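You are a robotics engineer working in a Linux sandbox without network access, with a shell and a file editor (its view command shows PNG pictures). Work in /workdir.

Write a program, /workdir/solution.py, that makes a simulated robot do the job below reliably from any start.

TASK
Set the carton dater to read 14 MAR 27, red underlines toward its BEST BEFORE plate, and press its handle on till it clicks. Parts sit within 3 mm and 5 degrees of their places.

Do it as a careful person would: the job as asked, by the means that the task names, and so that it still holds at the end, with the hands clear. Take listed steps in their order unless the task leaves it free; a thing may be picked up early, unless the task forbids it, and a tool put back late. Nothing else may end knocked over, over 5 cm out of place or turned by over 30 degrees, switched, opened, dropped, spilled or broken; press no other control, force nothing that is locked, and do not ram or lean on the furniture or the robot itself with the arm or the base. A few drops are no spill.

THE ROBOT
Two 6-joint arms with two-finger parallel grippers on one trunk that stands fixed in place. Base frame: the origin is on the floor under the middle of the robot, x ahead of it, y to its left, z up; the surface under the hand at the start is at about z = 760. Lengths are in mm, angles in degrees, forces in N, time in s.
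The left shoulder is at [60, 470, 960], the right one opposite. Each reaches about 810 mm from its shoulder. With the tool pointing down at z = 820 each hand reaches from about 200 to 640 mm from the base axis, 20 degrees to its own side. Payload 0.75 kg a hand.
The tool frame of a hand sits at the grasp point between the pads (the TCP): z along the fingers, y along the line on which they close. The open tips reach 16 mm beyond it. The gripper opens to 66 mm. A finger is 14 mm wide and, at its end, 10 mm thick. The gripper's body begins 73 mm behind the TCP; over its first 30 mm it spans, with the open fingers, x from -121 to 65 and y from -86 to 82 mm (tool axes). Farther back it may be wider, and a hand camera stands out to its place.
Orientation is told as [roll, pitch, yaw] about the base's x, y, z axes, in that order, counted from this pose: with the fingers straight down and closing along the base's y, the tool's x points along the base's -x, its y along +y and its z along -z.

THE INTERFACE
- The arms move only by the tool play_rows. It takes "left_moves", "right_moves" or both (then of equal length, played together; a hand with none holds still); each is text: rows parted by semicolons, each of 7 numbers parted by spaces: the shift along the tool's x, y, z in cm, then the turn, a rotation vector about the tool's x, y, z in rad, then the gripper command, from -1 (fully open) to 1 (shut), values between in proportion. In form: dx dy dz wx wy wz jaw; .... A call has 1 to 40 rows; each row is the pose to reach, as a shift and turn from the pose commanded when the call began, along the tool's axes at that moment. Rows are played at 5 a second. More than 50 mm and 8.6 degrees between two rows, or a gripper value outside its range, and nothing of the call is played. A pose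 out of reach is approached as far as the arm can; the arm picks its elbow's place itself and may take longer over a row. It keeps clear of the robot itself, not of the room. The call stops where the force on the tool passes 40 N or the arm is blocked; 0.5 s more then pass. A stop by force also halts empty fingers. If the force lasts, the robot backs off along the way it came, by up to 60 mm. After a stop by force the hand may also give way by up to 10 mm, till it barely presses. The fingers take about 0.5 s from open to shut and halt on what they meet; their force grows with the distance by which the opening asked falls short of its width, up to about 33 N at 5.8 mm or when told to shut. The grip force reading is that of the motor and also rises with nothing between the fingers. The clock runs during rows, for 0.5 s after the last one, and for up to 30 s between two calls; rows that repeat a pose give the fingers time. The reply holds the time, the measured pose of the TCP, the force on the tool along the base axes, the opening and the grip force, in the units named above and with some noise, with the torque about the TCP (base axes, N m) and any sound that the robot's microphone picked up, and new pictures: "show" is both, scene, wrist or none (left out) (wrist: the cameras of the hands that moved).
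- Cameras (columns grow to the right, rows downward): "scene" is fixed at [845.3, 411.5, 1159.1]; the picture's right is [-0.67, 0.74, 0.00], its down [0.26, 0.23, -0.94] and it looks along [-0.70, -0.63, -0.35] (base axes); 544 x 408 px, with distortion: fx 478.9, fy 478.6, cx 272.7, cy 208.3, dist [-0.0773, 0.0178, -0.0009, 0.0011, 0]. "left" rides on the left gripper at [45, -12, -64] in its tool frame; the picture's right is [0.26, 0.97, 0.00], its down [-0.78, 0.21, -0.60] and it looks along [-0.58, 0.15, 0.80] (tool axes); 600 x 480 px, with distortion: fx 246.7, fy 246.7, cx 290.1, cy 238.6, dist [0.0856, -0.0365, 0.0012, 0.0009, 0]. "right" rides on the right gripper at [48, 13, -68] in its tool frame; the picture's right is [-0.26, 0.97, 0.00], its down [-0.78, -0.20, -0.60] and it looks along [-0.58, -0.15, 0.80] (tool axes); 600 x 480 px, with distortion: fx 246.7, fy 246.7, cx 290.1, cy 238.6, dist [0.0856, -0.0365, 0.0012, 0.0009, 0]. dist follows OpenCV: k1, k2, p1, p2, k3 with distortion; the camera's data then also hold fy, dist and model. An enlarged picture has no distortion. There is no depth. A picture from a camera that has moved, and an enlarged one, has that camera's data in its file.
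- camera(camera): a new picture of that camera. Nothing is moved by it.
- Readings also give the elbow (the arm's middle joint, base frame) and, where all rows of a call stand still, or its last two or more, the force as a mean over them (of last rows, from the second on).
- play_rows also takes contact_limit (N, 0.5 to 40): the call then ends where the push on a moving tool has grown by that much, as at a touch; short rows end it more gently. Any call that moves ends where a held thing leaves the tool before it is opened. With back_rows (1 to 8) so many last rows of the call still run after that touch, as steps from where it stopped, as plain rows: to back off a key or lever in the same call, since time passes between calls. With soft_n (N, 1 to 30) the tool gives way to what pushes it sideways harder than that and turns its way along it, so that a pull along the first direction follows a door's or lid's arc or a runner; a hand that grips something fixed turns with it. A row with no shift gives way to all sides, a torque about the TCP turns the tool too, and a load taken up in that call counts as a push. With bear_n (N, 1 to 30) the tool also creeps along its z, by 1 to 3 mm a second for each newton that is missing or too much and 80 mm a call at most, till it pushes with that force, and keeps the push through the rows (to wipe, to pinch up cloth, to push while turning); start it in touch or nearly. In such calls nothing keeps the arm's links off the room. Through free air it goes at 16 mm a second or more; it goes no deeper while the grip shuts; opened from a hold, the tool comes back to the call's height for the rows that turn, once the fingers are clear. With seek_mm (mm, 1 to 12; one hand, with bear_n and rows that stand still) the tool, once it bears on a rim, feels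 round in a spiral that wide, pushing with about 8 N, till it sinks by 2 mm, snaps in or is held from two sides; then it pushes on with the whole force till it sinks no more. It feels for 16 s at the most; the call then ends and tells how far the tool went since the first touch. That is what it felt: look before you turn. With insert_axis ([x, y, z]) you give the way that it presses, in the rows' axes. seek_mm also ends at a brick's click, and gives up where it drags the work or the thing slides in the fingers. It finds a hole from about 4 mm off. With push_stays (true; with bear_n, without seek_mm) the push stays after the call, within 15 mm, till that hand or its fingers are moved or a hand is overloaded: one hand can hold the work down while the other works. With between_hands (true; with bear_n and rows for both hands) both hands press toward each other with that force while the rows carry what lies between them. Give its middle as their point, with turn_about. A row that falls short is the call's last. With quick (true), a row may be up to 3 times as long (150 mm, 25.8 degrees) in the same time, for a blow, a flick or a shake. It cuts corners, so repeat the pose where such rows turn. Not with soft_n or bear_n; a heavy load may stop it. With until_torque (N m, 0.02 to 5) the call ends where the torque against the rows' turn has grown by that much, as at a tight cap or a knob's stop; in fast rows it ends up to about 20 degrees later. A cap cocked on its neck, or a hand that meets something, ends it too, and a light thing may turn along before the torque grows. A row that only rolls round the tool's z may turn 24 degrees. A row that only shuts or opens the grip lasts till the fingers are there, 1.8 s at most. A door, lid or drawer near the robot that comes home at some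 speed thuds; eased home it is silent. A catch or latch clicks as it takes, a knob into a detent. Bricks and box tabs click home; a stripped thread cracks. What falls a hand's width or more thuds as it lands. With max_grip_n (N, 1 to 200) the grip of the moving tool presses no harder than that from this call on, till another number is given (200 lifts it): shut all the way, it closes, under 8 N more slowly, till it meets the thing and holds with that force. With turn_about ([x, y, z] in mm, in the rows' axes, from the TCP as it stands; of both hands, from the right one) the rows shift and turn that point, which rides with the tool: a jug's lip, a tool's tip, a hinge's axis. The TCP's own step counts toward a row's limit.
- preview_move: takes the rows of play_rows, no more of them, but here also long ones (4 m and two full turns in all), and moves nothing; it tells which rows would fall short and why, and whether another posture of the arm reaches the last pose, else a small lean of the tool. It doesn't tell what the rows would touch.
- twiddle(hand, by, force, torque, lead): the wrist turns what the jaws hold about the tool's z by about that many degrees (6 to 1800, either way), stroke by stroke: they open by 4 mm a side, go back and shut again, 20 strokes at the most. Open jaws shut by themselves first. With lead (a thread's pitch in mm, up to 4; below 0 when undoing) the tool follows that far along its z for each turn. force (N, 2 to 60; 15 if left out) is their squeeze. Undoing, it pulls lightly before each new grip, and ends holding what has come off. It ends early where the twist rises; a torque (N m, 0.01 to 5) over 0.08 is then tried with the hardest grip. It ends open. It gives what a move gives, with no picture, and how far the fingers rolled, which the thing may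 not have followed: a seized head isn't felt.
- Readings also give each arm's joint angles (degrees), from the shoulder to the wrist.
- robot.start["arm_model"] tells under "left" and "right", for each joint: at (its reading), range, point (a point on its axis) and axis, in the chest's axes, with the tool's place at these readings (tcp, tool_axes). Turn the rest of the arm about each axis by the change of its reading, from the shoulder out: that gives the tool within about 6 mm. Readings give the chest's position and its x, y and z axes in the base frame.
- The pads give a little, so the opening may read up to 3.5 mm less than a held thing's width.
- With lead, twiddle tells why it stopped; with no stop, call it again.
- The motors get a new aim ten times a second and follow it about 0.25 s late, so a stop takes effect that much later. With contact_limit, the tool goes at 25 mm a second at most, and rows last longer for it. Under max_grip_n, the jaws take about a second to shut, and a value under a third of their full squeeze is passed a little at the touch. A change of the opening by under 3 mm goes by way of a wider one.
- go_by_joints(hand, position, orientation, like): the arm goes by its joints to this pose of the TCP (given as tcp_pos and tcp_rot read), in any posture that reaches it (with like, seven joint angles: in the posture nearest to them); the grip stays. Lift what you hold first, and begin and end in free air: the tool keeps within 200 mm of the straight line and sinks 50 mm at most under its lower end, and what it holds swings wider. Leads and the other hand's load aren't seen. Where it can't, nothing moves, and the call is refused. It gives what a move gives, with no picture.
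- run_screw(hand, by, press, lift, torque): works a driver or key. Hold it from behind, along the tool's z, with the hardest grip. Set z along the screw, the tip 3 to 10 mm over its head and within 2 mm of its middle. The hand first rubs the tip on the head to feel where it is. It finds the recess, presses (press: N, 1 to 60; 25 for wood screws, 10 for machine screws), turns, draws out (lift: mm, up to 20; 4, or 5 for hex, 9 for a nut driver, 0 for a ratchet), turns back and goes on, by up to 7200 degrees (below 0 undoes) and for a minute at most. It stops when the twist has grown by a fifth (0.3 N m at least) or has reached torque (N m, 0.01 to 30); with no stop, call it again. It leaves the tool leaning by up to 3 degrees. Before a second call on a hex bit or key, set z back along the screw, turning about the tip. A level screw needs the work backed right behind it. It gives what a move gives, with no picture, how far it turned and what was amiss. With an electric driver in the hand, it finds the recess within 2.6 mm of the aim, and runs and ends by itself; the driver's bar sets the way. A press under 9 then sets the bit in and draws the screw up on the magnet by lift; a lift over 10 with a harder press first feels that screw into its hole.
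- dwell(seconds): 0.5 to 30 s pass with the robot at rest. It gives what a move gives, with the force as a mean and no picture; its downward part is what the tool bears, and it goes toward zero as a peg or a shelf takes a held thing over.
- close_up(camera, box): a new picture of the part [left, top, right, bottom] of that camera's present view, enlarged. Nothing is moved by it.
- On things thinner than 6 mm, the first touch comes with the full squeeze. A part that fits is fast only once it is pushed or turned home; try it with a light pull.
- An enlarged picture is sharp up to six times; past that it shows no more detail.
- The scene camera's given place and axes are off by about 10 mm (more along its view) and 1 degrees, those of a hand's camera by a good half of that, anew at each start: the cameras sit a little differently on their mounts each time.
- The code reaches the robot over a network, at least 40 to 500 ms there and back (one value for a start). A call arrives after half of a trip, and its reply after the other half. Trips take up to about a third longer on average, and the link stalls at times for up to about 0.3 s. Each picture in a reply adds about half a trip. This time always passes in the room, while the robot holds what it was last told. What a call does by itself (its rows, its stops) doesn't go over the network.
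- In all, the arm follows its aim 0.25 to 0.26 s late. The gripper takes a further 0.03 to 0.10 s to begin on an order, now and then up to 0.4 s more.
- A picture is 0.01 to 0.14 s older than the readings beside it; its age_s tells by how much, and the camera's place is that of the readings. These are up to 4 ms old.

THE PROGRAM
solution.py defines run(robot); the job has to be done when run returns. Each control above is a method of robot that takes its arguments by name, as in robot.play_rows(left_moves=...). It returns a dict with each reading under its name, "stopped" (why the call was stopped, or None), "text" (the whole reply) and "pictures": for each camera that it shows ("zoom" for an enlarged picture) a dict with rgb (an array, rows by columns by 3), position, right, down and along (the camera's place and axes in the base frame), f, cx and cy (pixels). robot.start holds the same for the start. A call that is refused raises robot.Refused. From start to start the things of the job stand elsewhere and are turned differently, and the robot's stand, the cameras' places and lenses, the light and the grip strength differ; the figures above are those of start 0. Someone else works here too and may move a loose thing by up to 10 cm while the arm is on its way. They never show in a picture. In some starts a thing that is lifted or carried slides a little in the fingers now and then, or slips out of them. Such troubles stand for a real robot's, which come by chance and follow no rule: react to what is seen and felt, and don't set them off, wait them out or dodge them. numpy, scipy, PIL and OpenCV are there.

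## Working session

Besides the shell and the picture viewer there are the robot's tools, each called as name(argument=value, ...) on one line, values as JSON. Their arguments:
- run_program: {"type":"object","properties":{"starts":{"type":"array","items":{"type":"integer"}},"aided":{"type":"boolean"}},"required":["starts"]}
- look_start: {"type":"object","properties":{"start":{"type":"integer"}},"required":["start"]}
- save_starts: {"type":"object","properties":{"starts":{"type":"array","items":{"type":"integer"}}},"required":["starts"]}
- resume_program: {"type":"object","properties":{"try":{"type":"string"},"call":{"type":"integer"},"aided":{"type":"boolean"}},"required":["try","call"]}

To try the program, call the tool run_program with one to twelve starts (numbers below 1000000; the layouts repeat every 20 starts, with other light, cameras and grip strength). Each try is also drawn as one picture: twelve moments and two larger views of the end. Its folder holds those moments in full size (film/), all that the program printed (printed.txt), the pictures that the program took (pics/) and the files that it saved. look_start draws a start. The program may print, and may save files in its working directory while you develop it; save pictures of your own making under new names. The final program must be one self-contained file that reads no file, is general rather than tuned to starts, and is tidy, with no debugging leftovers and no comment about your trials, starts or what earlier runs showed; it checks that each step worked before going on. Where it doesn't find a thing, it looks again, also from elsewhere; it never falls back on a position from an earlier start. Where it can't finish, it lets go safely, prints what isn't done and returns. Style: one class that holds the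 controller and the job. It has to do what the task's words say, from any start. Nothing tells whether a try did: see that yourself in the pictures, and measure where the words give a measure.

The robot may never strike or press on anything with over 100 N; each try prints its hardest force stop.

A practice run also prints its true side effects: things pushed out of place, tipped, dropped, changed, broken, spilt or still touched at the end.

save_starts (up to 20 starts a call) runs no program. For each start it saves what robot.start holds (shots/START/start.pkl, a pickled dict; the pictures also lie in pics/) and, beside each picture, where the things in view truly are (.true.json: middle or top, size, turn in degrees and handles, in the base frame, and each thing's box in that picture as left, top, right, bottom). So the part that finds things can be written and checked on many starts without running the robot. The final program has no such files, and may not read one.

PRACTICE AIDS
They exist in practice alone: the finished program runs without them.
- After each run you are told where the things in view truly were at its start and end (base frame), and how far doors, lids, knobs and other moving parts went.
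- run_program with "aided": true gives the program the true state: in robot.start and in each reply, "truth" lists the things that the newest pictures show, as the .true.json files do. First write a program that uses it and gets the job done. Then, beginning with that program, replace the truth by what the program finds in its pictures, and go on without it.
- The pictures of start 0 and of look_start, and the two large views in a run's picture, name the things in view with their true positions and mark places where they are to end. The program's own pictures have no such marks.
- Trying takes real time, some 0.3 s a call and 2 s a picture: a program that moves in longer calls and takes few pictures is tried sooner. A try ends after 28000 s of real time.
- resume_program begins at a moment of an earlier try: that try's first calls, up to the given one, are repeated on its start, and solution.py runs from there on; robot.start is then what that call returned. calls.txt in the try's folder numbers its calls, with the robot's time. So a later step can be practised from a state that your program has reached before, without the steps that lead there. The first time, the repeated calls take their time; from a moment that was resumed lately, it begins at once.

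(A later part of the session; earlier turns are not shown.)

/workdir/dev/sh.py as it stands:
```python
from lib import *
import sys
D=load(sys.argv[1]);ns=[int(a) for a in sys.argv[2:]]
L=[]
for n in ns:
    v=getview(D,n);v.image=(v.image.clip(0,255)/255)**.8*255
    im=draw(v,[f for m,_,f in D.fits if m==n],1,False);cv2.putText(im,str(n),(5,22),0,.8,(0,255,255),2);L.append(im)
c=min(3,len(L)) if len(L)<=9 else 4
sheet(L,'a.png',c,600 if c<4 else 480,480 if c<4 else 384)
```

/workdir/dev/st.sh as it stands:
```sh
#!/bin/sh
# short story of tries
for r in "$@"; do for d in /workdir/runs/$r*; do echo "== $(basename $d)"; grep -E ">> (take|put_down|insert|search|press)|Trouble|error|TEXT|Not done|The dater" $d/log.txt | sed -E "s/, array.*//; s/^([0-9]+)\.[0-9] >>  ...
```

run_program(starts=[41,46,49,51,52,53,55,56,57,59])

```text
start 41: the program ran to its end; ended at 816 s after 383 calls; force stops 0; side effects: none; picture: runs/022_start41/film.png
truly, at the start (base frame, mm): dater frame middle [372.0, -107.0, 774.0], turned 32.0 degrees; digit seven block middle [299.0, 180.0, 781.0], turned -89.0 degrees; digit one block middle [301.0, 96.0, 781.0], turned -89.0 degrees; march block middle [361.0, 182.0, 781.0], turned -89.0 degrees; digit two block middle [362.0, 140.0, 781.0], turned -89.0 degrees; digit four block middle [363.0, 56.0, 781.0], turned -89.0 degrees; dater handle middle [387.0, -416.0, 794.0], turned -16.0 degrees; digit three block middle [301.0, 54.0, 781.0], turned -89.0 degrees; digit nine block middle [363.0, 98.0, 781.0], turned -89.0 degrees; may block middle [300.0, 138.0, 781.0], turned -89.0 degrees; type case middle [331.0, 118.0, 767.0], turned -89.0 degrees; teacup middle [570.0, 50.0, 791.0], turned 60.0 degrees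; teacup middle [580.0, -70.0, 791.0], turned -70.0 degrees; thank-you card middle [560.0, 190.0, 761.0], turned -95.0 degrees; teaspoon middle [660.0, 20.0, 767.0], turned -85.0 degrees; sealed nutmeg pouch middle [575.0, -235.0, 767.0]
truly, at the end (base frame, mm): dater frame middle [367.0, -113.0, 774.0], turned 32.0 degrees; digit seven block middle [401.0, -85.0, 777.0], turned 32.0 degrees; digit one block middle [327.0, -131.0, 777.0], turned 32.0 degrees; march block middle [364.0, -108.0, 777.0], turned 32.0 degrees; digit two block middle [382.0, -97.0, 777.0], turned 32.0 degrees; digit four block middle [345.0, -119.0, 777.0], turned 32.0 degrees; dater handle middle [364.0, -108.0, 812.0], turned -148.0 degrees; may block middle [299.0, 139.0, 781.0], turned -89.0 degrees; waybill sticker middle [575.0, -420.0, 761.0], turned -94.0 degrees; label backing card middle [575.0, -420.0, 760.0], turned -94.0 degrees; type case middle [330.0, 118.0, 767.0], turned -89.0 degrees; open mango pouch middle [610.0, 365.0, 768.0]; sealed nutmeg pouch middle [575.0, -235.0, 767.0]; digit nine block middle [362.0, 98.0, 781.0], turned -89.0 degrees; thank-you card middle [560.0, 190.0, 761.0], turned -95.0 degrees; digit three block middle [300.0, 55.0, 781.0], turned -89.0 degrees
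   TEXT 790.4 ['heard: snap'] 'snap' None
The dater reads 14 MAR 27 and its handle has clicked on.

start 46: the program ran to its end; ended at 873 s after 439 calls; force stops 0; side effects: none; picture: runs/022_start46/film.png
truly, at the start (base frame, mm): dater frame middle [290.0, -188.0, 774.0], turned 85.0 degrees; digit seven block middle [312.0, 184.0, 781.0], turned -71.0 degrees; digit one block middle [340.0, 104.0, 781.0], turned -71.0 degrees; march block middle [371.0, 204.0, 781.0], turned -71.0 degrees; digit two block middle [385.0, 164.0, 781.0], turned -71.0 degrees; digit four block middle [412.0, 85.0, 781.0], turned -71.0 degrees; dater handle middle [483.0, -224.0, 794.0], turned -87.0 degrees; digit three block middle [353.0, 64.0, 781.0], turned -71.0 degrees; may block middle [326.0, 144.0, 781.0], turned -71.0 degrees; digit nine block middle [398.0, 124.0, 781.0], turned -71.0 degrees; type case middle [362.0, 134.0, 767.0], turned -71.0 degrees; waybill sticker middle [575.0, -270.0, 761.0], turned -94.0 degrees; label backing card middle [575.0, -270.0, 760.0], turned -94.0 degrees; sealed nutmeg pouch middle [575.0, -85.0, 767.0]; teacup middle [580.0, 80.0, 791.0], turned -70.0 degrees; teacup middle [570.0, 200.0, 791.0], turned 60.0 degrees
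truly, at the end (base frame, mm): dater frame middle [288.0, -193.0, 774.0], turned 85.0 degrees; digit seven block middle [286.0, -148.0, 777.0], turned 85.0 degrees; digit one block middle [279.0, -236.0, 777.0], turned 86.0 degrees; march block middle [282.0, -192.0, 777.0], turned 86.0 degrees; digit two block middle [284.0, -170.0, 777.0], turned 85.0 degrees; digit four block middle [281.0, -214.0, 777.0], turned 85.0 degrees; dater handle middle [282.0, -192.0, 812.0], turned 85.0 degrees; may block middle [325.0, 145.0, 781.0], turned -71.0 degrees; thank-you card middle [560.0, 340.0, 761.0], turned -95.0 degrees; type case middle [361.0, 136.0, 767.0], turned -71.0 degrees; digit nine block middle [397.0, 126.0, 781.0], turned -71.0 degrees; waybill sticker middle [575.0, -270.0, 761.0], turned -94.0 degrees; label backing card middle [575.0, -270.0, 760.0], turned -94.0 degrees; teacup middle [570.0, 200.0, 791.0], turned 60.0 degrees; open mango pouch middle [610.0, 515.0, 768.0]; digit three block middle [352.0, 66.0, 781.0], turned -71.0 degrees
   TEXT 856.2 ['heard: snap'] 'snap' None
The dater reads 14 MAR 27 and its handle has clicked on.

start 49: the program ran to its end; ended at 997 s after 454 calls; force stops 0; side effects: none; picture: runs/022_start49/film.png
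truly, at the start (base frame, mm): dater frame middle [322.0, -118.0, 774.0], turned 104.0 degrees; digit seven block middle [369.0, 157.0, 781.0], turned -102.0 degrees; digit one block middle [352.0, 75.0, 781.0], turned -102.0 degrees; march block middle [430.0, 145.0, 781.0], turned -102.0 degrees; digit two block middle [421.0, 104.0, 781.0], turned -102.0 degrees; digit four block middle [405.0, 21.0, 781.0], turned -102.0 degrees; dater handle middle [436.0, -281.0, 794.0], turned -144.0 degrees; may block middle [361.0, 116.0, 781.0], turned -102.0 degrees; digit three block middle [344.0, 34.0, 781.0], turned -102.0 degrees; digit nine block middle [413.0, 63.0, 781.0], turned -102.0 degrees; type case middle [387.0, 89.0, 767.0], turned -102.0 degrees; teacup middle [570.0, 50.0, 791.0], turned 60.0 degrees; sealed nutmeg pouch middle [575.0, -235.0, 767.0]; thank-you card middle [560.0, 190.0, 761.0], turned -95.0 degrees; teacup middle [580.0, -70.0, 791.0], turned -70.0 degrees; waybill sticker middle [575.0, -420.0, 761.0], turned -94.0 degrees
truly, at the end (base frame, mm): dater frame middle [321.0, -121.0, 774.0], turned 103.0 degrees; digit seven block middle [306.0, -79.0, 777.0], turned 103.0 degrees; digit one block middle [326.0, -165.0, 777.0], turned 103.0 degrees; march block middle [316.0, -122.0, 777.0], turned 103.0 degrees; digit two block middle [311.0, -100.0, 777.0], turned 104.0 degrees; digit four block middle [320.0, -143.0, 777.0], turned 103.0 degrees; dater handle middle [315.0, -122.0, 812.0], turned 103.0 degrees; waybill sticker middle [575.0, -420.0, 761.0], turned -94.0 degrees; label backing card middle [575.0, -420.0, 760.0], turned -94.0 degrees; may block middle [361.0, 115.0, 781.0], turned -102.0 degrees; open mango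 pouch middle [610.0, 365.0, 768.0]; sealed nutmeg pouch middle [575.0, -235.0, 767.0]; thank-you card middle [560.0, 190.0, 761.0], turned -95.0 degrees; type case middle [387.0, 88.0, 767.0], turned -102.0 degrees; digit nine block middle [413.0, 61.0, 781.0], turned -102.0 degrees; digit three block middle [343.0, 33.0, 781.0], turned -102.0 degrees
Trouble: part MAR is not where it was expected
Trouble: part MAR caught on the rim
Trouble: part MAR caught on the rim
   TEXT 716.7 ['stopped in row 17 (right hand): the held thing left the tool; the commanded pose is now the measured one'] None 'stopped in row 17 (right hand): the held thing left the tool; the commanded pose is now the measured 
Trouble: the right arm was stopped in row 17 (right hand): the held thing left the tool; the commanded pose is now the measured one
   TEXT 975.6 ['heard: snap'] 'snap' None
The dater reads 14 MAR 27 and its handle has clicked on.

start 51: the program ran to its end; ended at 935 s after 451 calls; force stops 0; side effects: none; picture: runs/022_start51/film.png
truly, at the start (base frame, mm): dater frame middle [331.0, -132.0, 774.0], turned 46.0 degrees; digit seven block middle [315.0, 141.0, 781.0], turned -51.0 degrees; digit one block middle [368.0, 76.0, 781.0], turned -51.0 degrees; march block middle [363.0, 181.0, 781.0], turned -51.0 degrees; digit two block middle [390.0, 148.0, 781.0], turned -51.0 degrees; digit four block middle [443.0, 83.0, 781.0], turned -51.0 degrees; dater handle middle [459.0, -165.0, 794.0], turned -80.0 degrees; may block middle [342.0, 109.0, 781.0], turned -51.0 degrees; digit nine block middle [416.0, 116.0, 781.0], turned -51.0 degrees; digit three block middle [395.0, 44.0, 781.0], turned -51.0 degrees; type case middle [379.0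, 112.0, 767.0], turned -51.0 degrees; teacup middle [570.0, 50.0, 791.0], turned 60.0 degrees; thank-you card middle [560.0, 190.0, 761.0], turned -95.0 degrees; teacup middle [580.0, -70.0, 791.0], turned -70.0 degrees; sealed nutmeg pouch middle [575.0, -235.0, 767.0]
truly, at the end (base frame, mm): dater frame middle [327.0, -136.0, 774.0], turned 46.0 degrees; digit seven block middle [353.0, -100.0, 777.0], turned 46.0 degrees; digit one block middle [292.0, -164.0, 777.0], turned 46.0 degrees; march block middle [322.0, -132.0, 777.0], turned 46.0 degrees; digit two block middle [338.0, -116.0, 777.0], turned 46.0 degrees; digit four block middle [307.0, -147.0, 777.0], turned 46.0 degrees; dater handle middle [323.0, -132.0, 812.0], turned -134.0 degrees; waybill sticker middle [575.0, -420.0, 761.0], turned -94.0 degrees; label backing card middle [575.0, -420.0, 760.0], turned -94.0 degrees; may block middle [340.0, 111.0, 781.0], turned -50.0 degrees; digit nine block middle [414.0, 118.0, 781.0], turned -51.0 degrees; open mango pouch middle [610.0, 365.0, 768.0]; type case middle [377.0, 115.0, 767.0], turned -51.0 degrees; sealed nutmeg pouch middle [575.0, -235.0, 767.0]; thank-you card middle [560.0, 190.0, 761.0], turned -95.0 degrees; sealer timer dial middle [581.0, 620.0, 788.0], turned to 0.0 degrees (shut 0.0, open 180.0)
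truly, parts that move: sealer timer dial turns from 0 (shut) to 180 (open) degrees: 0 at the start, 0 to 0 on the way, 0 at the end; kettle switch turns from 0 (shut) to 14 (open) degrees: 0 at the start, 0 to 0 on the way, 0 at the end
Trouble: part 1 caught on the rim
   TEXT 918.5 ['heard: snap'] 'snap' None
Trouble: part frame is not where it was expected
Not done: not seen to sit in the frame: handle.

start 52: the program ran to its end; ended at 765 s after 325 calls; force stops 0; side effects: none; picture: runs/022_start52/film.png
truly, at the start (base frame, mm): dater frame middle [389.0, 163.0, 774.0], turned 1.0 degrees; digit seven block middle [344.0, 390.0, 781.0], turned -65.0 degrees; digit one block middle [380.0, 314.0, 781.0], turned -65.0 degrees; march block middle [400.0, 416.0, 781.0], turned -65.0 degrees; digit two block middle [395.0, 368.0, 789.0], turned -158.0 degrees; digit four block middle [454.0, 302.0, 781.0], turned -65.0 degrees; dater handle middle [488.0, -81.0, 794.0], turned -157.0 degrees; may block middle [362.0, 352.0, 781.0], turned -65.0 degrees; digit nine block middle [436.0, 340.0, 781.0], turned -65.0 degrees; type case middle [399.0, 346.0, 767.0], turned -65.0 degrees; digit three block middle [398.0, 276.0, 781.0], turned -65.0 degrees; sealed nutmeg pouch middle [625.0, 15.0, 766.0]; waybill sticker middle [625.0, -170.0, 761.0], turned -94.0 degrees; label backing card middle [625.0, -170.0, 760.0], turned -94.0 degrees; teacup middle [630.0, 180.0, 791.0], turned -70.0 degrees; teacup middle [620.0, 300.0, 791.0], turned 60.0 degrees
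truly, at the end (base frame, mm): dater frame middle [387.0, 166.0, 774.0], turned 2.0 degrees; digit seven block middle [431.0, 173.0, 777.0], turned 2.0 degrees; digit one block middle [343.0, 170.0, 777.0], turned 2.0 degrees; march block middle [387.0, 172.0, 777.0], turned 2.0 degrees; digit two block middle [409.0, 172.0, 777.0], turned 2.0 degrees; digit four block middle [365.0, 171.0, 777.0], turned 2.0 degrees; dater handle middle [387.0, 172.0, 812.0], turned 2.0 degrees; may block middle [362.0, 352.0, 781.0], turned -65.0 degrees; digit nine block middle [436.0, 340.0, 781.0], turned -65.0 degrees; type case middle [399.0, 346.0, 767.0], turned -65.0 degrees; digit three block middle [398.0, 276.0, 781.0], turned -65.0 degrees; teacup middle [620.0, 300.0, 791.0], turned 60.0 degrees; thank-you card middle [610.0, 440.0, 761.0], turned -95.0 degrees; teacup middle [630.0, 180.0, 791.0], turned -70.0 degrees; waybill sticker middle [625.0, -170.0, 761.0], turned -94.0 degrees; label backing card middle [625.0, -170.0, 760.0], turned -94.0 degrees
   TEXT 744.5 ['heard: snap'] 'snap' None
The dater reads 14 MAR 27 and its handle has clicked on.

start 53: the program ran to its end; ended at 1132 s after 499 calls; force stops 0; side effects: none; picture: runs/022_start53/film.png
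truly, at the start (base frame, mm): dater frame middle [448.0, -108.0, 774.0], turned 159.0 degrees; digit seven block middle [378.0, 197.0, 781.0], turned -85.0 degrees; digit one block middle [385.0, 113.0, 781.0], turned -85.0 degrees; march block middle [418.0, 209.0, 789.0], turned 2.0 degrees; digit two block middle [443.0, 160.0, 781.0], turned -85.0 degrees; digit four block middle [450.0, 76.0, 781.0], turned -85.0 degrees; dater handle middle [452.0, -330.0, 794.0], turned -36.0 degrees; digit three block middle [388.0, 71.0, 781.0], turned -85.0 degrees; may block middle [381.0, 155.0, 781.0], turned -85.0 degrees; digit nine block middle [446.0, 118.0, 781.0], turned -85.0 degrees; type case middle [414.0, 136.0, 767.0], turned -85.0 degrees; teacup middle [620.0, 100.0, 791.0], turned 60.0 degrees; teacup middle [630.0, -20.0, 791.0], turned -70.0 degrees; thank-you card middle [610.0, 240.0, 761.0], turned -95.0 degrees
truly, at the end (base frame, mm): dater frame middle [449.0, -104.0, 774.0], turned 158.0 degrees; digit seven block middle [407.0, -93.0, 777.0], turned 158.0 degrees; digit one block middle [488.0, -126.0, 777.0], turned 158.0 degrees; march block middle [447.0, -109.0, 777.0], turned 158.0 degrees; digit two block middle [426.0, -101.0, 777.0], turned 158.0 degrees; digit four block middle [468.0, -118.0, 777.0], turned 158.0 degrees; dater handle middle [447.0, -109.0, 812.0], turned 158.0 degrees; may block middle [380.0, 157.0, 781.0], turned -85.0 degrees; type case middle [413.0, 138.0, 767.0], turned -86.0 degrees; digit nine block middle [445.0, 120.0, 781.0], turned -86.0 degrees; waybill sticker middle [625.0, -370.0, 761.0], turned -94.0 degrees; label backing card middle [625.0, -370.0, 760.0], turned -94.0 degrees; digit three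 block middle [387.0, 73.0, 781.0], turned -85.0 degrees; thank-you card middle [610.0, 240.0, 761.0], turned -95.0 degrees; open mango pouch middle [660.0, 415.0, 768.0]; sealed nutmeg pouch middle [625.0, -185.0, 767.0]
   TEXT 1110.5 ['heard: snap'] 'snap' None
The dater reads 14 MAR 27 and its handle has clicked on.

start 55: the program ran to its end; ended at 761 s after 332 calls; force stops 0; side effects: none; picture: runs/022_start55/film.png
truly, at the start (base frame, mm): dater frame middle [428.0, -25.0, 774.0], turned -15.0 degrees; digit seven block middle [382.0, 219.0, 781.0], turned -66.0 degrees; digit one block middle [416.0, 142.0, 781.0], turned -66.0 degrees; march block middle [438.0, 244.0, 781.0], turned -66.0 degrees; digit two block middle [455.0, 206.0, 781.0], turned -66.0 degrees; digit four block middle [489.0, 129.0, 781.0], turned -66.0 degrees; dater handle middle [367.0, -245.0, 794.0], turned -46.0 degrees; may block middle [399.0, 181.0, 781.0], turned -66.0 degrees; digit three block middle [433.0, 104.0, 781.0], turned -66.0 degrees; type case middle [436.0, 174.0, 767.0], turned -66.0 degrees; digit nine block middle [472.0, 167.0, 781.0], turned -66.0 degrees; sealed nutmeg pouch middle [625.0, -135.0, 767.0]; teacup middle [630.0, 30.0, 791.0], turned -70.0 degrees; teacup middle [620.0, 150.0, 791.0], turned 60.0 degrees; waybill sticker middle [625.0, -320.0, 761.0], turned -94.0 degrees; label backing card middle [625.0, -320.0, 760.0], turned -94.0 degrees
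truly, at the end (base frame, mm): dater frame middle [427.0, -23.0, 774.0], turned -15.0 degrees; digit seven block middle [471.0, -30.0, 777.0], turned -16.0 degrees; digit one block middle [386.0, -6.0, 777.0], turned -15.0 degrees; march block middle [428.0, -17.0, 777.0], turned -15.0 degrees; digit two block middle [449.0, -24.0, 777.0], turned -15.0 degrees; digit four block middle [407.0, -12.0, 777.0], turned -15.0 degrees; dater handle middle [428.0, -18.0, 812.0], turned 165.0 degrees; may block middle [398.0, 181.0, 781.0], turned -66.0 degrees; type case middle [435.0, 175.0, 767.0], turned -66.0 degrees; digit nine block middle [472.0, 168.0, 781.0], turned -66.0 degrees; digit three block middle [433.0, 104.0, 781.0], turned -66.0 degrees; thank-you card middle [610.0, 290.0, 761.0], turned -95.0 degrees; waybill sticker middle [625.0, -320.0, 761.0], turned -94.0 degrees; label backing card middle [625.0, -320.0, 760.0], turned -94.0 degrees; open mango pouch middle [660.0, 465.0, 768.0]; teacup middle [620.0, 150.0, 791.0], turned 60.0 degrees
Trouble: part handle caught on the rim
   TEXT 742.1 ['heard: snap'] 'snap' None
Trouble: part frame is not where it was expected
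Not done: not seen to sit in the frame: handle.

start 56: the program ran to its end; ended at 786 s after 410 calls; force stops 0; side effects: none; picture: runs/022_start56/film.png
truly, at the start (base frame, mm): dater frame middle [459.0, 45.0, 774.0], turned 133.0 degrees; digit seven block middle [340.0, 358.0, 781.0], turned -93.0 degrees; digit one block middle [336.0, 274.0, 781.0], turned -93.0 degrees; march block middle [402.0, 355.0, 781.0], turned -93.0 degrees; digit two block middle [400.0, 313.0, 781.0], turned -93.0 degrees; digit four block middle [396.0, 229.0, 781.0], turned -93.0 degrees; dater handle middle [479.0, -148.0, 794.0], turned -23.0 degrees; digit nine block middle [398.0, 271.0, 781.0], turned -93.0 degrees; digit three block middle [334.0, 232.0, 781.0], turned -93.0 degrees; may block middle [338.0, 316.0, 781.0], turned -93.0 degrees; type case middle [368.0, 294.0, 767.0], turned -93.0 degrees; teacup middle [620.0, 300.0, 791.0], turned 60.0 degrees; teacup middle [630.0, 180.0, 791.0], turned -70.0 degrees; sealed nutmeg pouch middle [625.0, 15.0, 767.0]; waybill sticker middle [625.0, -170.0, 761.0], turned -94.0 degrees; label backing card middle [625.0, -170.0, 760.0], turned -94.0 degrees
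truly, at the end (base frame, mm): dater frame middle [456.0, 49.0, 774.0], turned 133.0 degrees; digit seven block middle [422.0, 77.0, 777.0], turned 133.0 degrees; digit one block middle [482.0, 13.0, 777.0], turned 133.0 degrees; march block middle [452.0, 44.0, 777.0], turned 133.0 degrees; digit two block middle [437.0, 61.0, 777.0], turned 133.0 degrees; digit four block middle [467.0, 28.0, 777.0], turned 133.0 degrees; dater handle middle [452.0, 45.0, 812.0], turned -47.0 degrees; may block middle [339.0, 316.0, 781.0], turned -93.0 degrees; digit nine block middle [398.0, 271.0, 781.0], turned -93.0 degrees; type case middle [369.0, 294.0, 767.0], turned -93.0 degrees; digit three block middle [334.0, 232.0, 781.0], turned -93.0 degrees; teacup middle [620.0, 300.0, 791.0], turned 60.0 degrees; thank-you card middle [610.0, 440.0, 761.0], turned -95.0 degrees; teacup middle [630.0, 180.0, 791.0], turned -70.0 degrees; waybill sticker middle [625.0, -170.0, 761.0], turned -94.0 degrees; label backing card middle [625.0, -170.0, 760.0], turned -94.0 degrees
Trouble: the place on the table is taken
Trouble: the fingers did not get down beside part handle
   TEXT 767.5 ['heard: snap'] 'snap' None
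Trouble: part frame is not where it was expected
Not done: not seen to sit in the frame: handle.

start 57: the program ran to its end; ended at 572 s after 295 calls; force stops 0; side effects: none; picture: runs/022_start57/film.png
truly, at the start (base frame, mm): dater frame middle [327.0, -27.0, 774.0], turned -54.0 degrees; digit seven block middle [391.0, 275.0, 781.0], turned -99.0 degrees; digit one block middle [378.0, 192.0, 781.0], turned -99.0 degrees; march block middle [452.0, 265.0, 781.0], turned -99.0 degrees; digit two block middle [446.0, 223.0, 781.0], turned -99.0 degrees; digit four block middle [432.0, 140.0, 781.0], turned -99.0 degrees; dater handle middle [337.0, -218.0, 794.0], turned -1.0 degrees; may block middle [384.0, 233.0, 781.0], turned -99.0 degrees; digit nine block middle [439.0, 182.0, 781.0], turned -99.0 degrees; type case middle [412.0, 207.0, 767.0], turned -99.0 degrees; digit three block middle [371.0, 150.0, 781.0], turned -99.0 degrees; thank-you card middle [560.0, 290.0, 761.0], turned -95.0 degrees; teacup middle [570.0, 150.0, 791.0], turned 60.0 degrees; teacup middle [580.0, 30.0, 791.0], turned -70.0 degrees; open mango pouch middle [610.0, 465.0, 768.0]; teaspoon middle [660.0, 120.0, 767.0], turned -85.0 degrees
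truly, at the end (base frame, mm): dater frame middle [329.0, -27.0, 774.0], turned -54.0 degrees; digit seven block middle [359.0, -59.0, 777.0], turned -54.0 degrees; digit one block middle [308.0, 12.0, 777.0], turned -54.0 degrees; march block middle [334.0, -23.0, 777.0], turned -54.0 degrees; digit two block middle [346.0, -41.0, 777.0], turned -54.0 degrees; digit four block middle [321.0, -6.0, 777.0], turned -54.0 degrees; dater handle middle [333.0, -23.0, 812.0], turned -54.0 degrees; may block middle [385.0, 233.0, 781.0], turned -99.0 degrees; type case middle [412.0, 207.0, 767.0], turned -99.0 degrees; digit nine block middle [439.0, 182.0, 781.0], turned -99.0 degrees; digit three block middle [371.0, 150.0, 781.0], turned -99.0 degrees; waybill sticker middle [575.0, -320.0, 761.0], turned -94.0 degrees; label backing card middle [575.0, -320.0, 760.0], turned -94.0 degrees; thank-you card middle [560.0, 290.0, 761.0], turned -95.0 degrees; open mango pouch middle [610.0, 465.0, 768.0]; teacup middle [570.0, 150.0, 791.0], turned 60.0 degrees
   TEXT 552.1 ['heard: snap'] 'snap' None
The dater reads 14 MAR 27 and its handle has clicked on.

start 59: the program ran to its end; ended at 663 s after 288 calls; force stops 0; side effects: none; picture: runs/022_start59/film.png
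truly, at the start (base frame, mm): dater frame middle [382.0, 8.0, 774.0], turned 137.0 degrees; digit seven block middle [339.0, 319.0, 781.0], turned -103.0 degrees; digit one block middle [319.0, 237.0, 781.0], turned -103.0 degrees; march block middle [399.0, 305.0, 781.0], turned -103.0 degrees; digit two block middle [389.0, 264.0, 781.0], turned -103.0 degrees; digit four block middle [370.0, 182.0, 781.0], turned -103.0 degrees; dater handle middle [295.0, -178.0, 794.0], turned 65.0 degrees; digit three block middle [310.0, 197.0, 781.0], turned -103.0 degrees; digit nine block middle [380.0, 223.0, 781.0], turned -103.0 degrees; may block middle [329.0, 278.0, 781.0], turned -103.0 degrees; type case middle [354.0, 251.0, 767.0], turned -103.0 degrees; teacup middle [570.0, 250.0, 791.0], turned 60.0 degrees; sealed nutmeg pouch middle [575.0, -35.0, 767.0]; teacup middle [580.0, 130.0, 791.0], turned -70.0 degrees
truly, at the end (base frame, mm): dater frame middle [379.0, 10.0, 774.0], turned 136.0 degrees; digit seven block middle [343.0, 36.0, 777.0], turned 136.0 degrees; digit one block middle [407.0, -25.0, 777.0], turned 136.0 degrees; march block middle [375.0, 6.0, 777.0], turned 136.0 degrees; digit two block middle [359.0, 20.0, 777.0], turned 136.0 degrees; digit four block middle [391.0, -9.0, 777.0], turned 136.0 degrees; dater handle middle [375.0, 5.0, 812.0], turned -44.0 degrees; may block middle [330.0, 278.0, 781.0], turned -103.0 degrees; type case middle [355.0, 251.0, 767.0], turned -103.0 degrees; digit nine block middle [380.0, 223.0, 781.0], turned -103.0 degrees; digit three block middle [310.0, 197.0, 781.0], turned -103.0 degrees; thank-you card middle [560.0, 390.0, 761.0], turned -95.0 degrees; teacup middle [570.0, 250.0,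 791.0], turned 60.0 degrees; waybill sticker middle [575.0, -220.0, 761.0], turned -94.0 degrees; label backing card middle [575.0, -220.0, 760.0], turned -94.0 degrees; open mango pouch middle [610.0, 565.0, 768.0]
   TEXT 640.7 ['heard: snap'] 'snap' None
The dater reads 14 MAR 27 and its handle has clicked on.
```

```bash
cd /workdir/dev; for s in 51 55 56 41 46 49 52 53 57 59; do echo == $s; awk '/>> press/,0' ../runs/022_start$s/log.txt | grep -E "pic|error" | cut -c1-170; done; python sh.py 022_start51 $(awk '/>> press/,0' ../runs/022_start51/log.txt | grep -E "pic" | awk '{print $2}') ; cp a.png b.png
```

```text
== 51
  pic 105 track handle score 0.84 n 234 moved [-0.4   0.71  0.38 -1.33  0.26 -0.15] at [ 326.51 -133.94  845.42] 46.1 lean 1.4
  pic 106 track frame score 0.00 n 0 moved [0. 0. 0. 0. 0. 0.] at [ 331.23 -138.73  778.21] 46.4 lean 0.0
== 55
  pic 79 track handle score 0.93 n 242 moved [ 0.68  1.23  1.42 -0.77  0.53 -0.01] at [423.18 -18.22 845.96] -14.9 lean 0.9
  pic 80 track frame score 0.00 n 0 moved [0. 0. 0. 0. 0. 0.] at [419.79 -25.84 778.18] -14.9 lean 0.0
== 56
  pic 92 track handle score 0.86 n 219 moved [ 0.19 -0.17 -0.22 -1.96 -0.51  0.1 ] at [444.3   46.12 846.34] 132.3 lean 2.0
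  pic 93 track frame score 0.00 n 0 moved [0. 0. 0. 0. 0. 0.] at [449.75  49.94 778.84] 132.2 lean 0.0
== 41
  pic 91 track handle score 0.88 n 305 moved [ 0.21 -1.05 -0.02  0.6   0.19  0.04] at [ 363.71 -110.01  845.08] 31.3 lean 0.6
  pic 92 track frame score 1.00 n 312 moved [ 0.12  0.13 -0.25  0.01  0.07  0.03] at [ 366.32 -114.79  777.76] 31.3 lean 0.1
   error [ 0.25 -0.56  0.22  0.6   0.19  0.01]
== 46
  pic 100 track handle score 0.85 n 294 moved [-0.04 -0.16 -0.86 -0.24 -0.29 -0.09] at [ 278.98 -195.97  844.44] -94.9 lean 0.4
  pic 101 track frame score 1.00 n 354 moved [ 0.56 -0.01  0.04  0.04  0.14 -0.  ] at [ 284.71 -197.11  778.41] 85.3 lean 0.1
   error [-0.66  0.2  -1.06 -0.24 -0.29 -0.14]
== 49
  pic 104 track handle score 0.93 n 312 moved [ 0.44 -0.73 -0.37 -0.27 -0.05  0.02] at [ 319.79 -122.78  845.33] -76.3 lean 0.3
  pic 105 track frame score 1.00 n 381 moved [-0.03  0.    0.02  0.01  0.06  0.01] at [ 325.41 -121.59  778.52] 103.7 lean 0.1
   error [-0.18  0.26 -0.29 -0.27 -0.05 -0.01]
== 52
  pic 82 track handle score 0.79 n 278 moved [ 0.17 -0.05 -0.42 -0.67  0.15  0.09] at [388.44 172.55 844.51] -178.0 lean 0.7
  pic 83 track frame score 1.00 n 316 moved [-0.12  0.3  -0.09  0.01 -0.09  0.03] at [388.9  167.19 776.96] 2.0 lean 0.1
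   error [ 0.28  0.63  0.46 -0.67  0.15  0.06]
== 53
  pic 101 track handle score 0.82 n 270 moved [-0.38  0.29 -0.33 -0.3  -0.27 -0.34] at [ 448.71 -104.45  845.04] -21.7 lean 0.4
  pic 102 track frame score 1.00 n 376 moved [-0.11 -0.56  0.18  0.03  0.11 -0.1 ] at [451.16 -99.1  778.46] 158.3 lean 0.1
   error [-0.3   0.13 -0.51 -0.3  -0.27  0.  ]
== 57
  pic 76 track handle score 0.92 n 258 moved [-0.61  0.39  0.39 -0.23  0.41  0.24] at [332.53 -25.84 845.79] 125.5 lean 0.5
  pic 77 track frame score 1.00 n 358 moved [-0.31 -0.16 -0.23  0.03  0.01  0.21] at [327.6  -29.39 778.29] -54.5 lean 0.0
   error [ 0.03 -0.07  0.41 -0.23  0.41  0.01]
== 59
  pic 76 track handle score 0.93 n 322 moved [ 0.25 -0.86 -0.39 -0.15  0.01 -0.01] at [373.43   4.56 845.43] -44.1 lean 0.2
  pic 77 track frame score 1.00 n 309 moved [-0.23  1.18 -0.27  0.01  0.04  0.13] at [377.49   8.78 778.49] 136.0 lean 0.0
   error [ 0.02  0.14 -0.16 -0.15  0.01 -0.06]
```

View /workdir/dev/b.png

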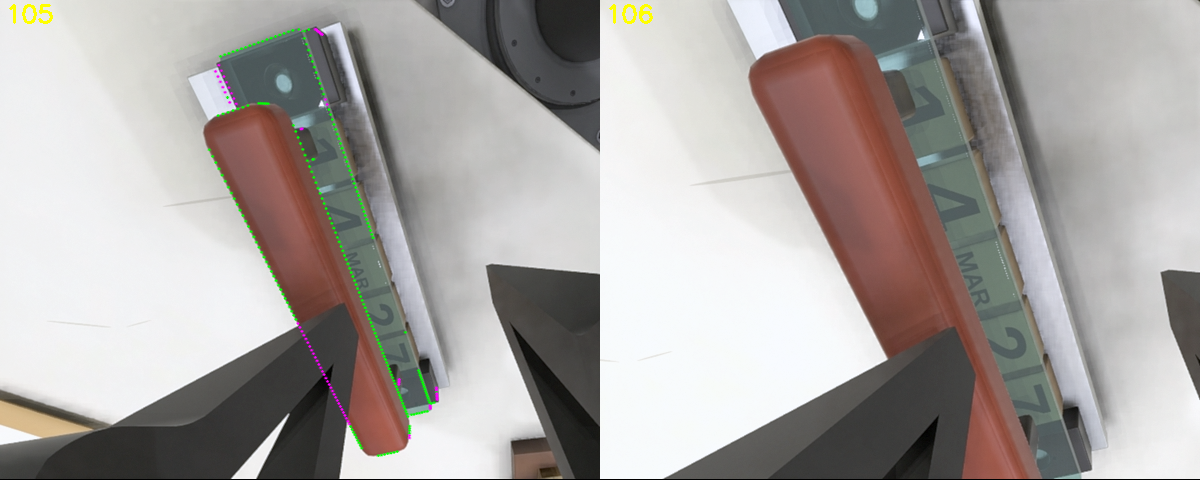

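```bash
cd /workdir/dev; ./st.sh 022_start49 022_start56 022_start53; for s in 49 51 55; do echo == $s; grep -n -B22 "caught on the rim" ../runs/022_start$s/log.txt | grep -vE ">> (lower|seat)" | cut -c1-150 | sed -E 's/^[0-9]+-//' | tail -20; done
```

```text
== 022_start49
172 search handle|190 search MAR|200 take L 7|234 insert L| error 0.33 -0.32 -0.09 -0.11 -0.14 0.19|273 take L 2|300 insert L| error 0.11 -0.23 -0.35 0.1 -0.01 -0.18|345 take L MAR|378 put_down L|419 take R MAR|!! part MAR is not where it was expected|442 search MAR|457 take R MAR|504 insert R|!! part MAR caught on the rim|533 insert R|!! part MAR caught on the rim|557 insert R| error 0.02 -0.17 0.09 0.12 0.2 -0.3 |596 take R 4|628 insert R| error 0.56 -0.08 -0.04 1.08 -0.05 -0.18|664 take R 1|710 insert R| TEXT 716.7 stopped in row 17 (right hand): the held thing left the tool; the commanded po|!! the right arm was stopped in row 17 (right hand): the held thing left the tool; the com|719 search 1|724 take R 1|776 put_down R|815 search 1|825 take R 1|860 insert R| error 0.25 -0.51 -0.32 1.26 -0.45 -0.08|900 take R handle|947 insert R| TEXT 975.6 heard: snap snap None|980 press R| error -0.18 0.26 -0.29 -0.27 -0.05 -0.01|The dater reads 14 MAR 27 and its handle has clicked on.|

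== 022_start56
27 search frame|160 search handle|178 search MAR|187 take L 1|221 insert L| error 0.03 -0.52 -0.7 -0.28 -0.34 0.12|260 take L 4|291 insert L| error -0.61 -0.16 -0.48 -0.27 -0.4 0.16|327 take L MAR|365 put_down L|!! the place on the table is taken|383 put_down L|413 take L MAR|443 insert L| error -0.56 0.23 -0.72 -0.38 -0.67 0.23|478 take L 2|523 insert L| error 0.03 -0.42 -0.55 0.17 0.5 -0.1 |557 take L 7|584 insert L| error 0.18 0.31 0.19 -0.27 0.62 0.18|621 take R handle|659 put_down R|695 take L handle|!! the fingers did not get down beside part handle|732 take L handle|750 insert L| TEXT 767.5 heard: snap snap None|771 press L|!! part frame is not where it was expected|Not done: not seen to sit in the frame: handle.|

== 022_start53
173 search handle|192 search MAR|198 take L 7|245 put_down L|276 take R 7|317 insert R| error -0.15 -0.52 0.21 0.84 -0.38 -0.16|366 take L 2|408 put_down L|440 take R 2|490 insert R| error 0.4 0.31 0.22 0.99 -0.27 -0.08|521 take L MAR|563 put_down L|599 take R MAR|645 insert R| error 0.56 -0.52 0.22 0.65 -1.38 -0.39|683 take L 4|734 put_down L|768 take R 4|817 insert R| error -0.7 -0.14 0.07 -0.7 0.92 -0.27|871 take L 1|914 put_down L|949 take R 1|994 insert R| error -0.18 -0.41 -0.07 0.57 -0.72 -0.29|1032 take R handle|1073 insert R| TEXT 1110.5 heard: snap snap None|1115 press R| error -0.3 0.13 -0.51 -0.3 -0.27 0. |The dater reads 14 MAR 27 and its handle has clicked on.|

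== 49
531.3 >> recover []
   mv 533.8 r 5 d [ 0.    0.   36.59] err [-1.42  0.39 -0.96] dq [ 0.18  0.    0.23  0.16 -0.26  0.05] ('F', [-1.0, -0.5, -1.8])
533.8 >> insert ['right']
   mv 535.7 r 1 d [ 1.11 -1.62 -7.09] err [ 1.46  0.16 -3.03] dq [-0.03  0.54 -0.24 -0.05 -0.25 -0.02] 
  pic 57 track MAR score 0.92 n 269 moved [-0.65 -0.02  2.93 -0.63 -1.06  0.09] at [ 321.98 -119.29  835.22] 104.6 lean 1.0
  pic 58 track frame score 0.98 n 480 moved [-0.14  0.09 -0.12  0.07 -0.31 -0.02] at [ 326.37 -118.02  777.93] 104.5 lean 0.3
   mv 539.8 r 2 d [ -1.72   0.2  -19.08] err [-2.01  0.38  0.07] dq [ 0.25 -0.19  0.31  0.1  -0.23  0.05] 
  pic 59 track frame score 0.97 n 445 moved [-0.02 -0.16  0.08  0.17 -0.34  0.04] at [ 326.54 -118.01  778.01] 104.6 lean 0.4
  pic 60 track MAR score 0.92 n 267 moved [-0.03  0.01  0.01 -0.06 -0.05  0.  ] at [ 318.53 -118.66  816.39] 104.7 lean 0.1
   nd 543.4 r d [ 4.18  1.59 -0.33] err [-0.8   0.98  0.93] spin -0.27 
   nd 545.0 r d [ 1.07 -0.76  0.  ] err [-0.54  0.77  0.21] spin 0.11 
   nd 546.6 r d [ 0.91 -0.64  0.  ] err [0.17 0.08 0.02] spin -0.24 
   nd 548.2 r d [-0.53 -0.08  0.03] err [ 0.4  -0.17 -0.05] spin 0.25 
   nd 549.8 r d [ -3.96  -3.51 -13.34] err [2.74 3.2  5.59] spin 0.07 ('F', [0.8, 0.5, 6.0])
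   nd 551.4 r d [-2.82 -2.82 -4.29] err [1.74 1.36 4.54] spin 0.10 ('F', [-0.5, 0.6, 5.3])
   nd 553.0 r d [-2.44 -1.68 -5.83] err [2.19 1.64 5.75] spin -0.49 ('F', [0.7, 2.0, 6.1])
   nd 554.7 r d [-1.89 -2.24 -7.33] err [1.82 2.34 7.33] spin 0.18 ('F', [0.0, -1.9, 7.9])
   -> 16.72709170990902
   -> 16.72709170990902
267:Trouble: part MAR caught on the rim
== 51
   nd 809.5 r d [-0.46 -0.99  0.01] err [ 0.26  0.36 -0.12] spin -0.02 
   mv 813.7 r 6 d [ 0.  0. 30.] err [-0.42 -0.99 -3.77] dq [ 0.    0.45 -0.06 -0.02  0.06  0.04] ('F', [2.3, 3.6, 0.1])
  pic 87 track 1 score 1.00 n 206 moved [ 0.28 -0.15 -0.1  -0.09  0.33 -0.29] at [273.54  -0.58 816.71] -0.2 lean 1.0
813.7 >> insert ['right']
   mv 820.4 r 19 d [  23.68 -164.19   18.78] err [ 0.26 -0.63 -1.36] dq [-0.04  0.32 -0.2  -0.11  0.25  0.11] 
  pic 88 track 1 score 0.99 n 202 moved [-0.13  0.07  0.31  0.17  0.    0.09] at [ 297.39 -165.66  834.52] 46.3 lean 0.4
  pic 89 track frame score 0.93 n 97 moved [-0.01  0.1  -0.09  0.09  0.07 -0.11] at [ 332.16 -137.42  778.22] 46.3 lean 0.1
   mv 824.1 r 2 d [ -0.22   0.79 -18.05] err [-1.36 -1.19 -1.9 ] dq [ 0.11  0.14  0.25 -0.13 -0.12 -0.06] 
  pic 90 track frame score 0.99 n 133 moved [ 0.07 -0.12 -0.13  0.09  0.1  -0.03] at [ 332.31 -137.45  778.09] 46.3 lean 0.1
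  pic 91 track 1 score 0.83 n 170 moved [-0.44  0.17  0.85  0.05  1.97 -0.09] at [ 295.18 -166.1   815.67] 46.3 lean 2.2
   nd 827.5 r d [4.6  4.62 0.  ] err [-0.16  0.74  0.37] spin 0.31 
   nd 829.1 r d [ 0.29 -0.22  0.  ] err [-0.28  0.32  0.2 ] spin -0.09 
   nd 830.7 r d [ 0.36 -0.28  0.  ] err [-0.16  0.28  0.1 ] spin -0.02 
   nd 832.3 r d [ -3.54  -4.55 -12.24] err [1.23 2.59 5.54] spin -0.11 ('F', [-1.5, -0.9, 9.0])
   nd 833.9 r d [-1.07 -2.87 -4.49] err [1.03 2.72 4.49] spin -0.02 ('F', [0.8, 1.9, 4.4])
   nd 835.5 r d [-1.48 -3.3  -5.97] err [1.48 3.1  5.97] spin -0.12 ('F', [-1.2, 0.4, 4.4])
   nd 837.2 r d [-1.6  -3.34 -7.46] err [1.69 3.35 7.46] spin 0.19 ('F', [-1.5, -1.8, 9.9])
   -> 16.56024356885507
   -> 16.56024356885507
457:Trouble: part 1 caught on the rim
== 55
  pic 72 track frame score 1.00 n 427 moved [ 0.49 -2.01  0.89  0.21 -0.06  0.11] at [420.13 -25.   777.92] -15.6 lean 0.2
   mv 682.9 r 2 d [-0.84 -1.14 -5.01] err [-0.63 -0.82 -8.46] dq [-0.05  0.77  0.06  0.16 -0.2  -0.16] 
  pic 73 track frame score 1.00 n 412 moved [ 0.18  0.07  0.04  0.21 -0.1   0.04] at [420.33 -24.98 777.96] -15.6 lean 0.2
   mv 686.3 r 4 d [ -5.88 -22.94   8.51] err [ 0.02 -0.14 -0.2 ] dq [-0.04  0.18 -0.33  0.12  0.34  0.02] 
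  pic 74 track handle score 0.78 n 151 moved [-0.21  0.01  0.18 -0.   -1.65 -0.05] at [422.08 -19.01 862.84] -15.8 lean 1.5
   nd 689.5 r d [-0.37  2.32  0.1 ] err [-0.07 -0.76  1.75] spin -0.30 
   nd 691.2 r d [0.53 0.99 0.07] err [ 0.02 -0.56  0.05] spin 0.19 
   nd 693.1 r d [-0.42  0.33  0.  ] err [-1.56 -0.1  -0.98] spin 0.28 
   nd 694.9 r d [1.47 0.37 0.08] err [-1.37 -0.45  0.02] spin -0.11 
   nd 696.7 r d [1.42 0.42 0.08] err [-0.5  -0.81 -4.3 ] spin 0.16 
   nd 698.5 r d [-1.15 -1.83 -9.37] err [0.82 0.56 8.52] spin -0.20 ('F', [-2.8, -6.1, -1.8])
   nd 700.3 r d [-0.55 -0.87 -4.53] err [0.96 1.44 4.52] spin -0.05 ('F', [-1.7, -2.4, -1.0])
   nd 702.1 r d [-1.03 -1.72 -6.04] err [0.72 1.36 4.66] spin 0.09 ('F', [-1.8, -1.6, -1.7])
   nd 704.0 r d [-0.55 -0.88 -4.52] err [-0.24 -0.29  3.45] spin 0.06 ('F', [-2.2, -2.0, -1.5])
   nd 705.8 r d [ 0.03  0.22 -4.53] err [0.67 2.22 4.6 ] spin -0.12 ('F', [1.9, 2.8, 1.9])
   nd 707.6 r d [-1.25 -2.15 -6.03] err [1.37 1.96 5.91] spin -0.09 ('F', [0.0, 0.9, 0.5])
   nd 709.4 r d [-1.4  -2.38 -7.54] err [1.78 2.22 6.84] spin 0.16 ('F', [0.0, 0.8, 0.8])
   -> 9.787822984223908
   -> 9.787822984223908
345:Trouble: part handle caught on the rim
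```

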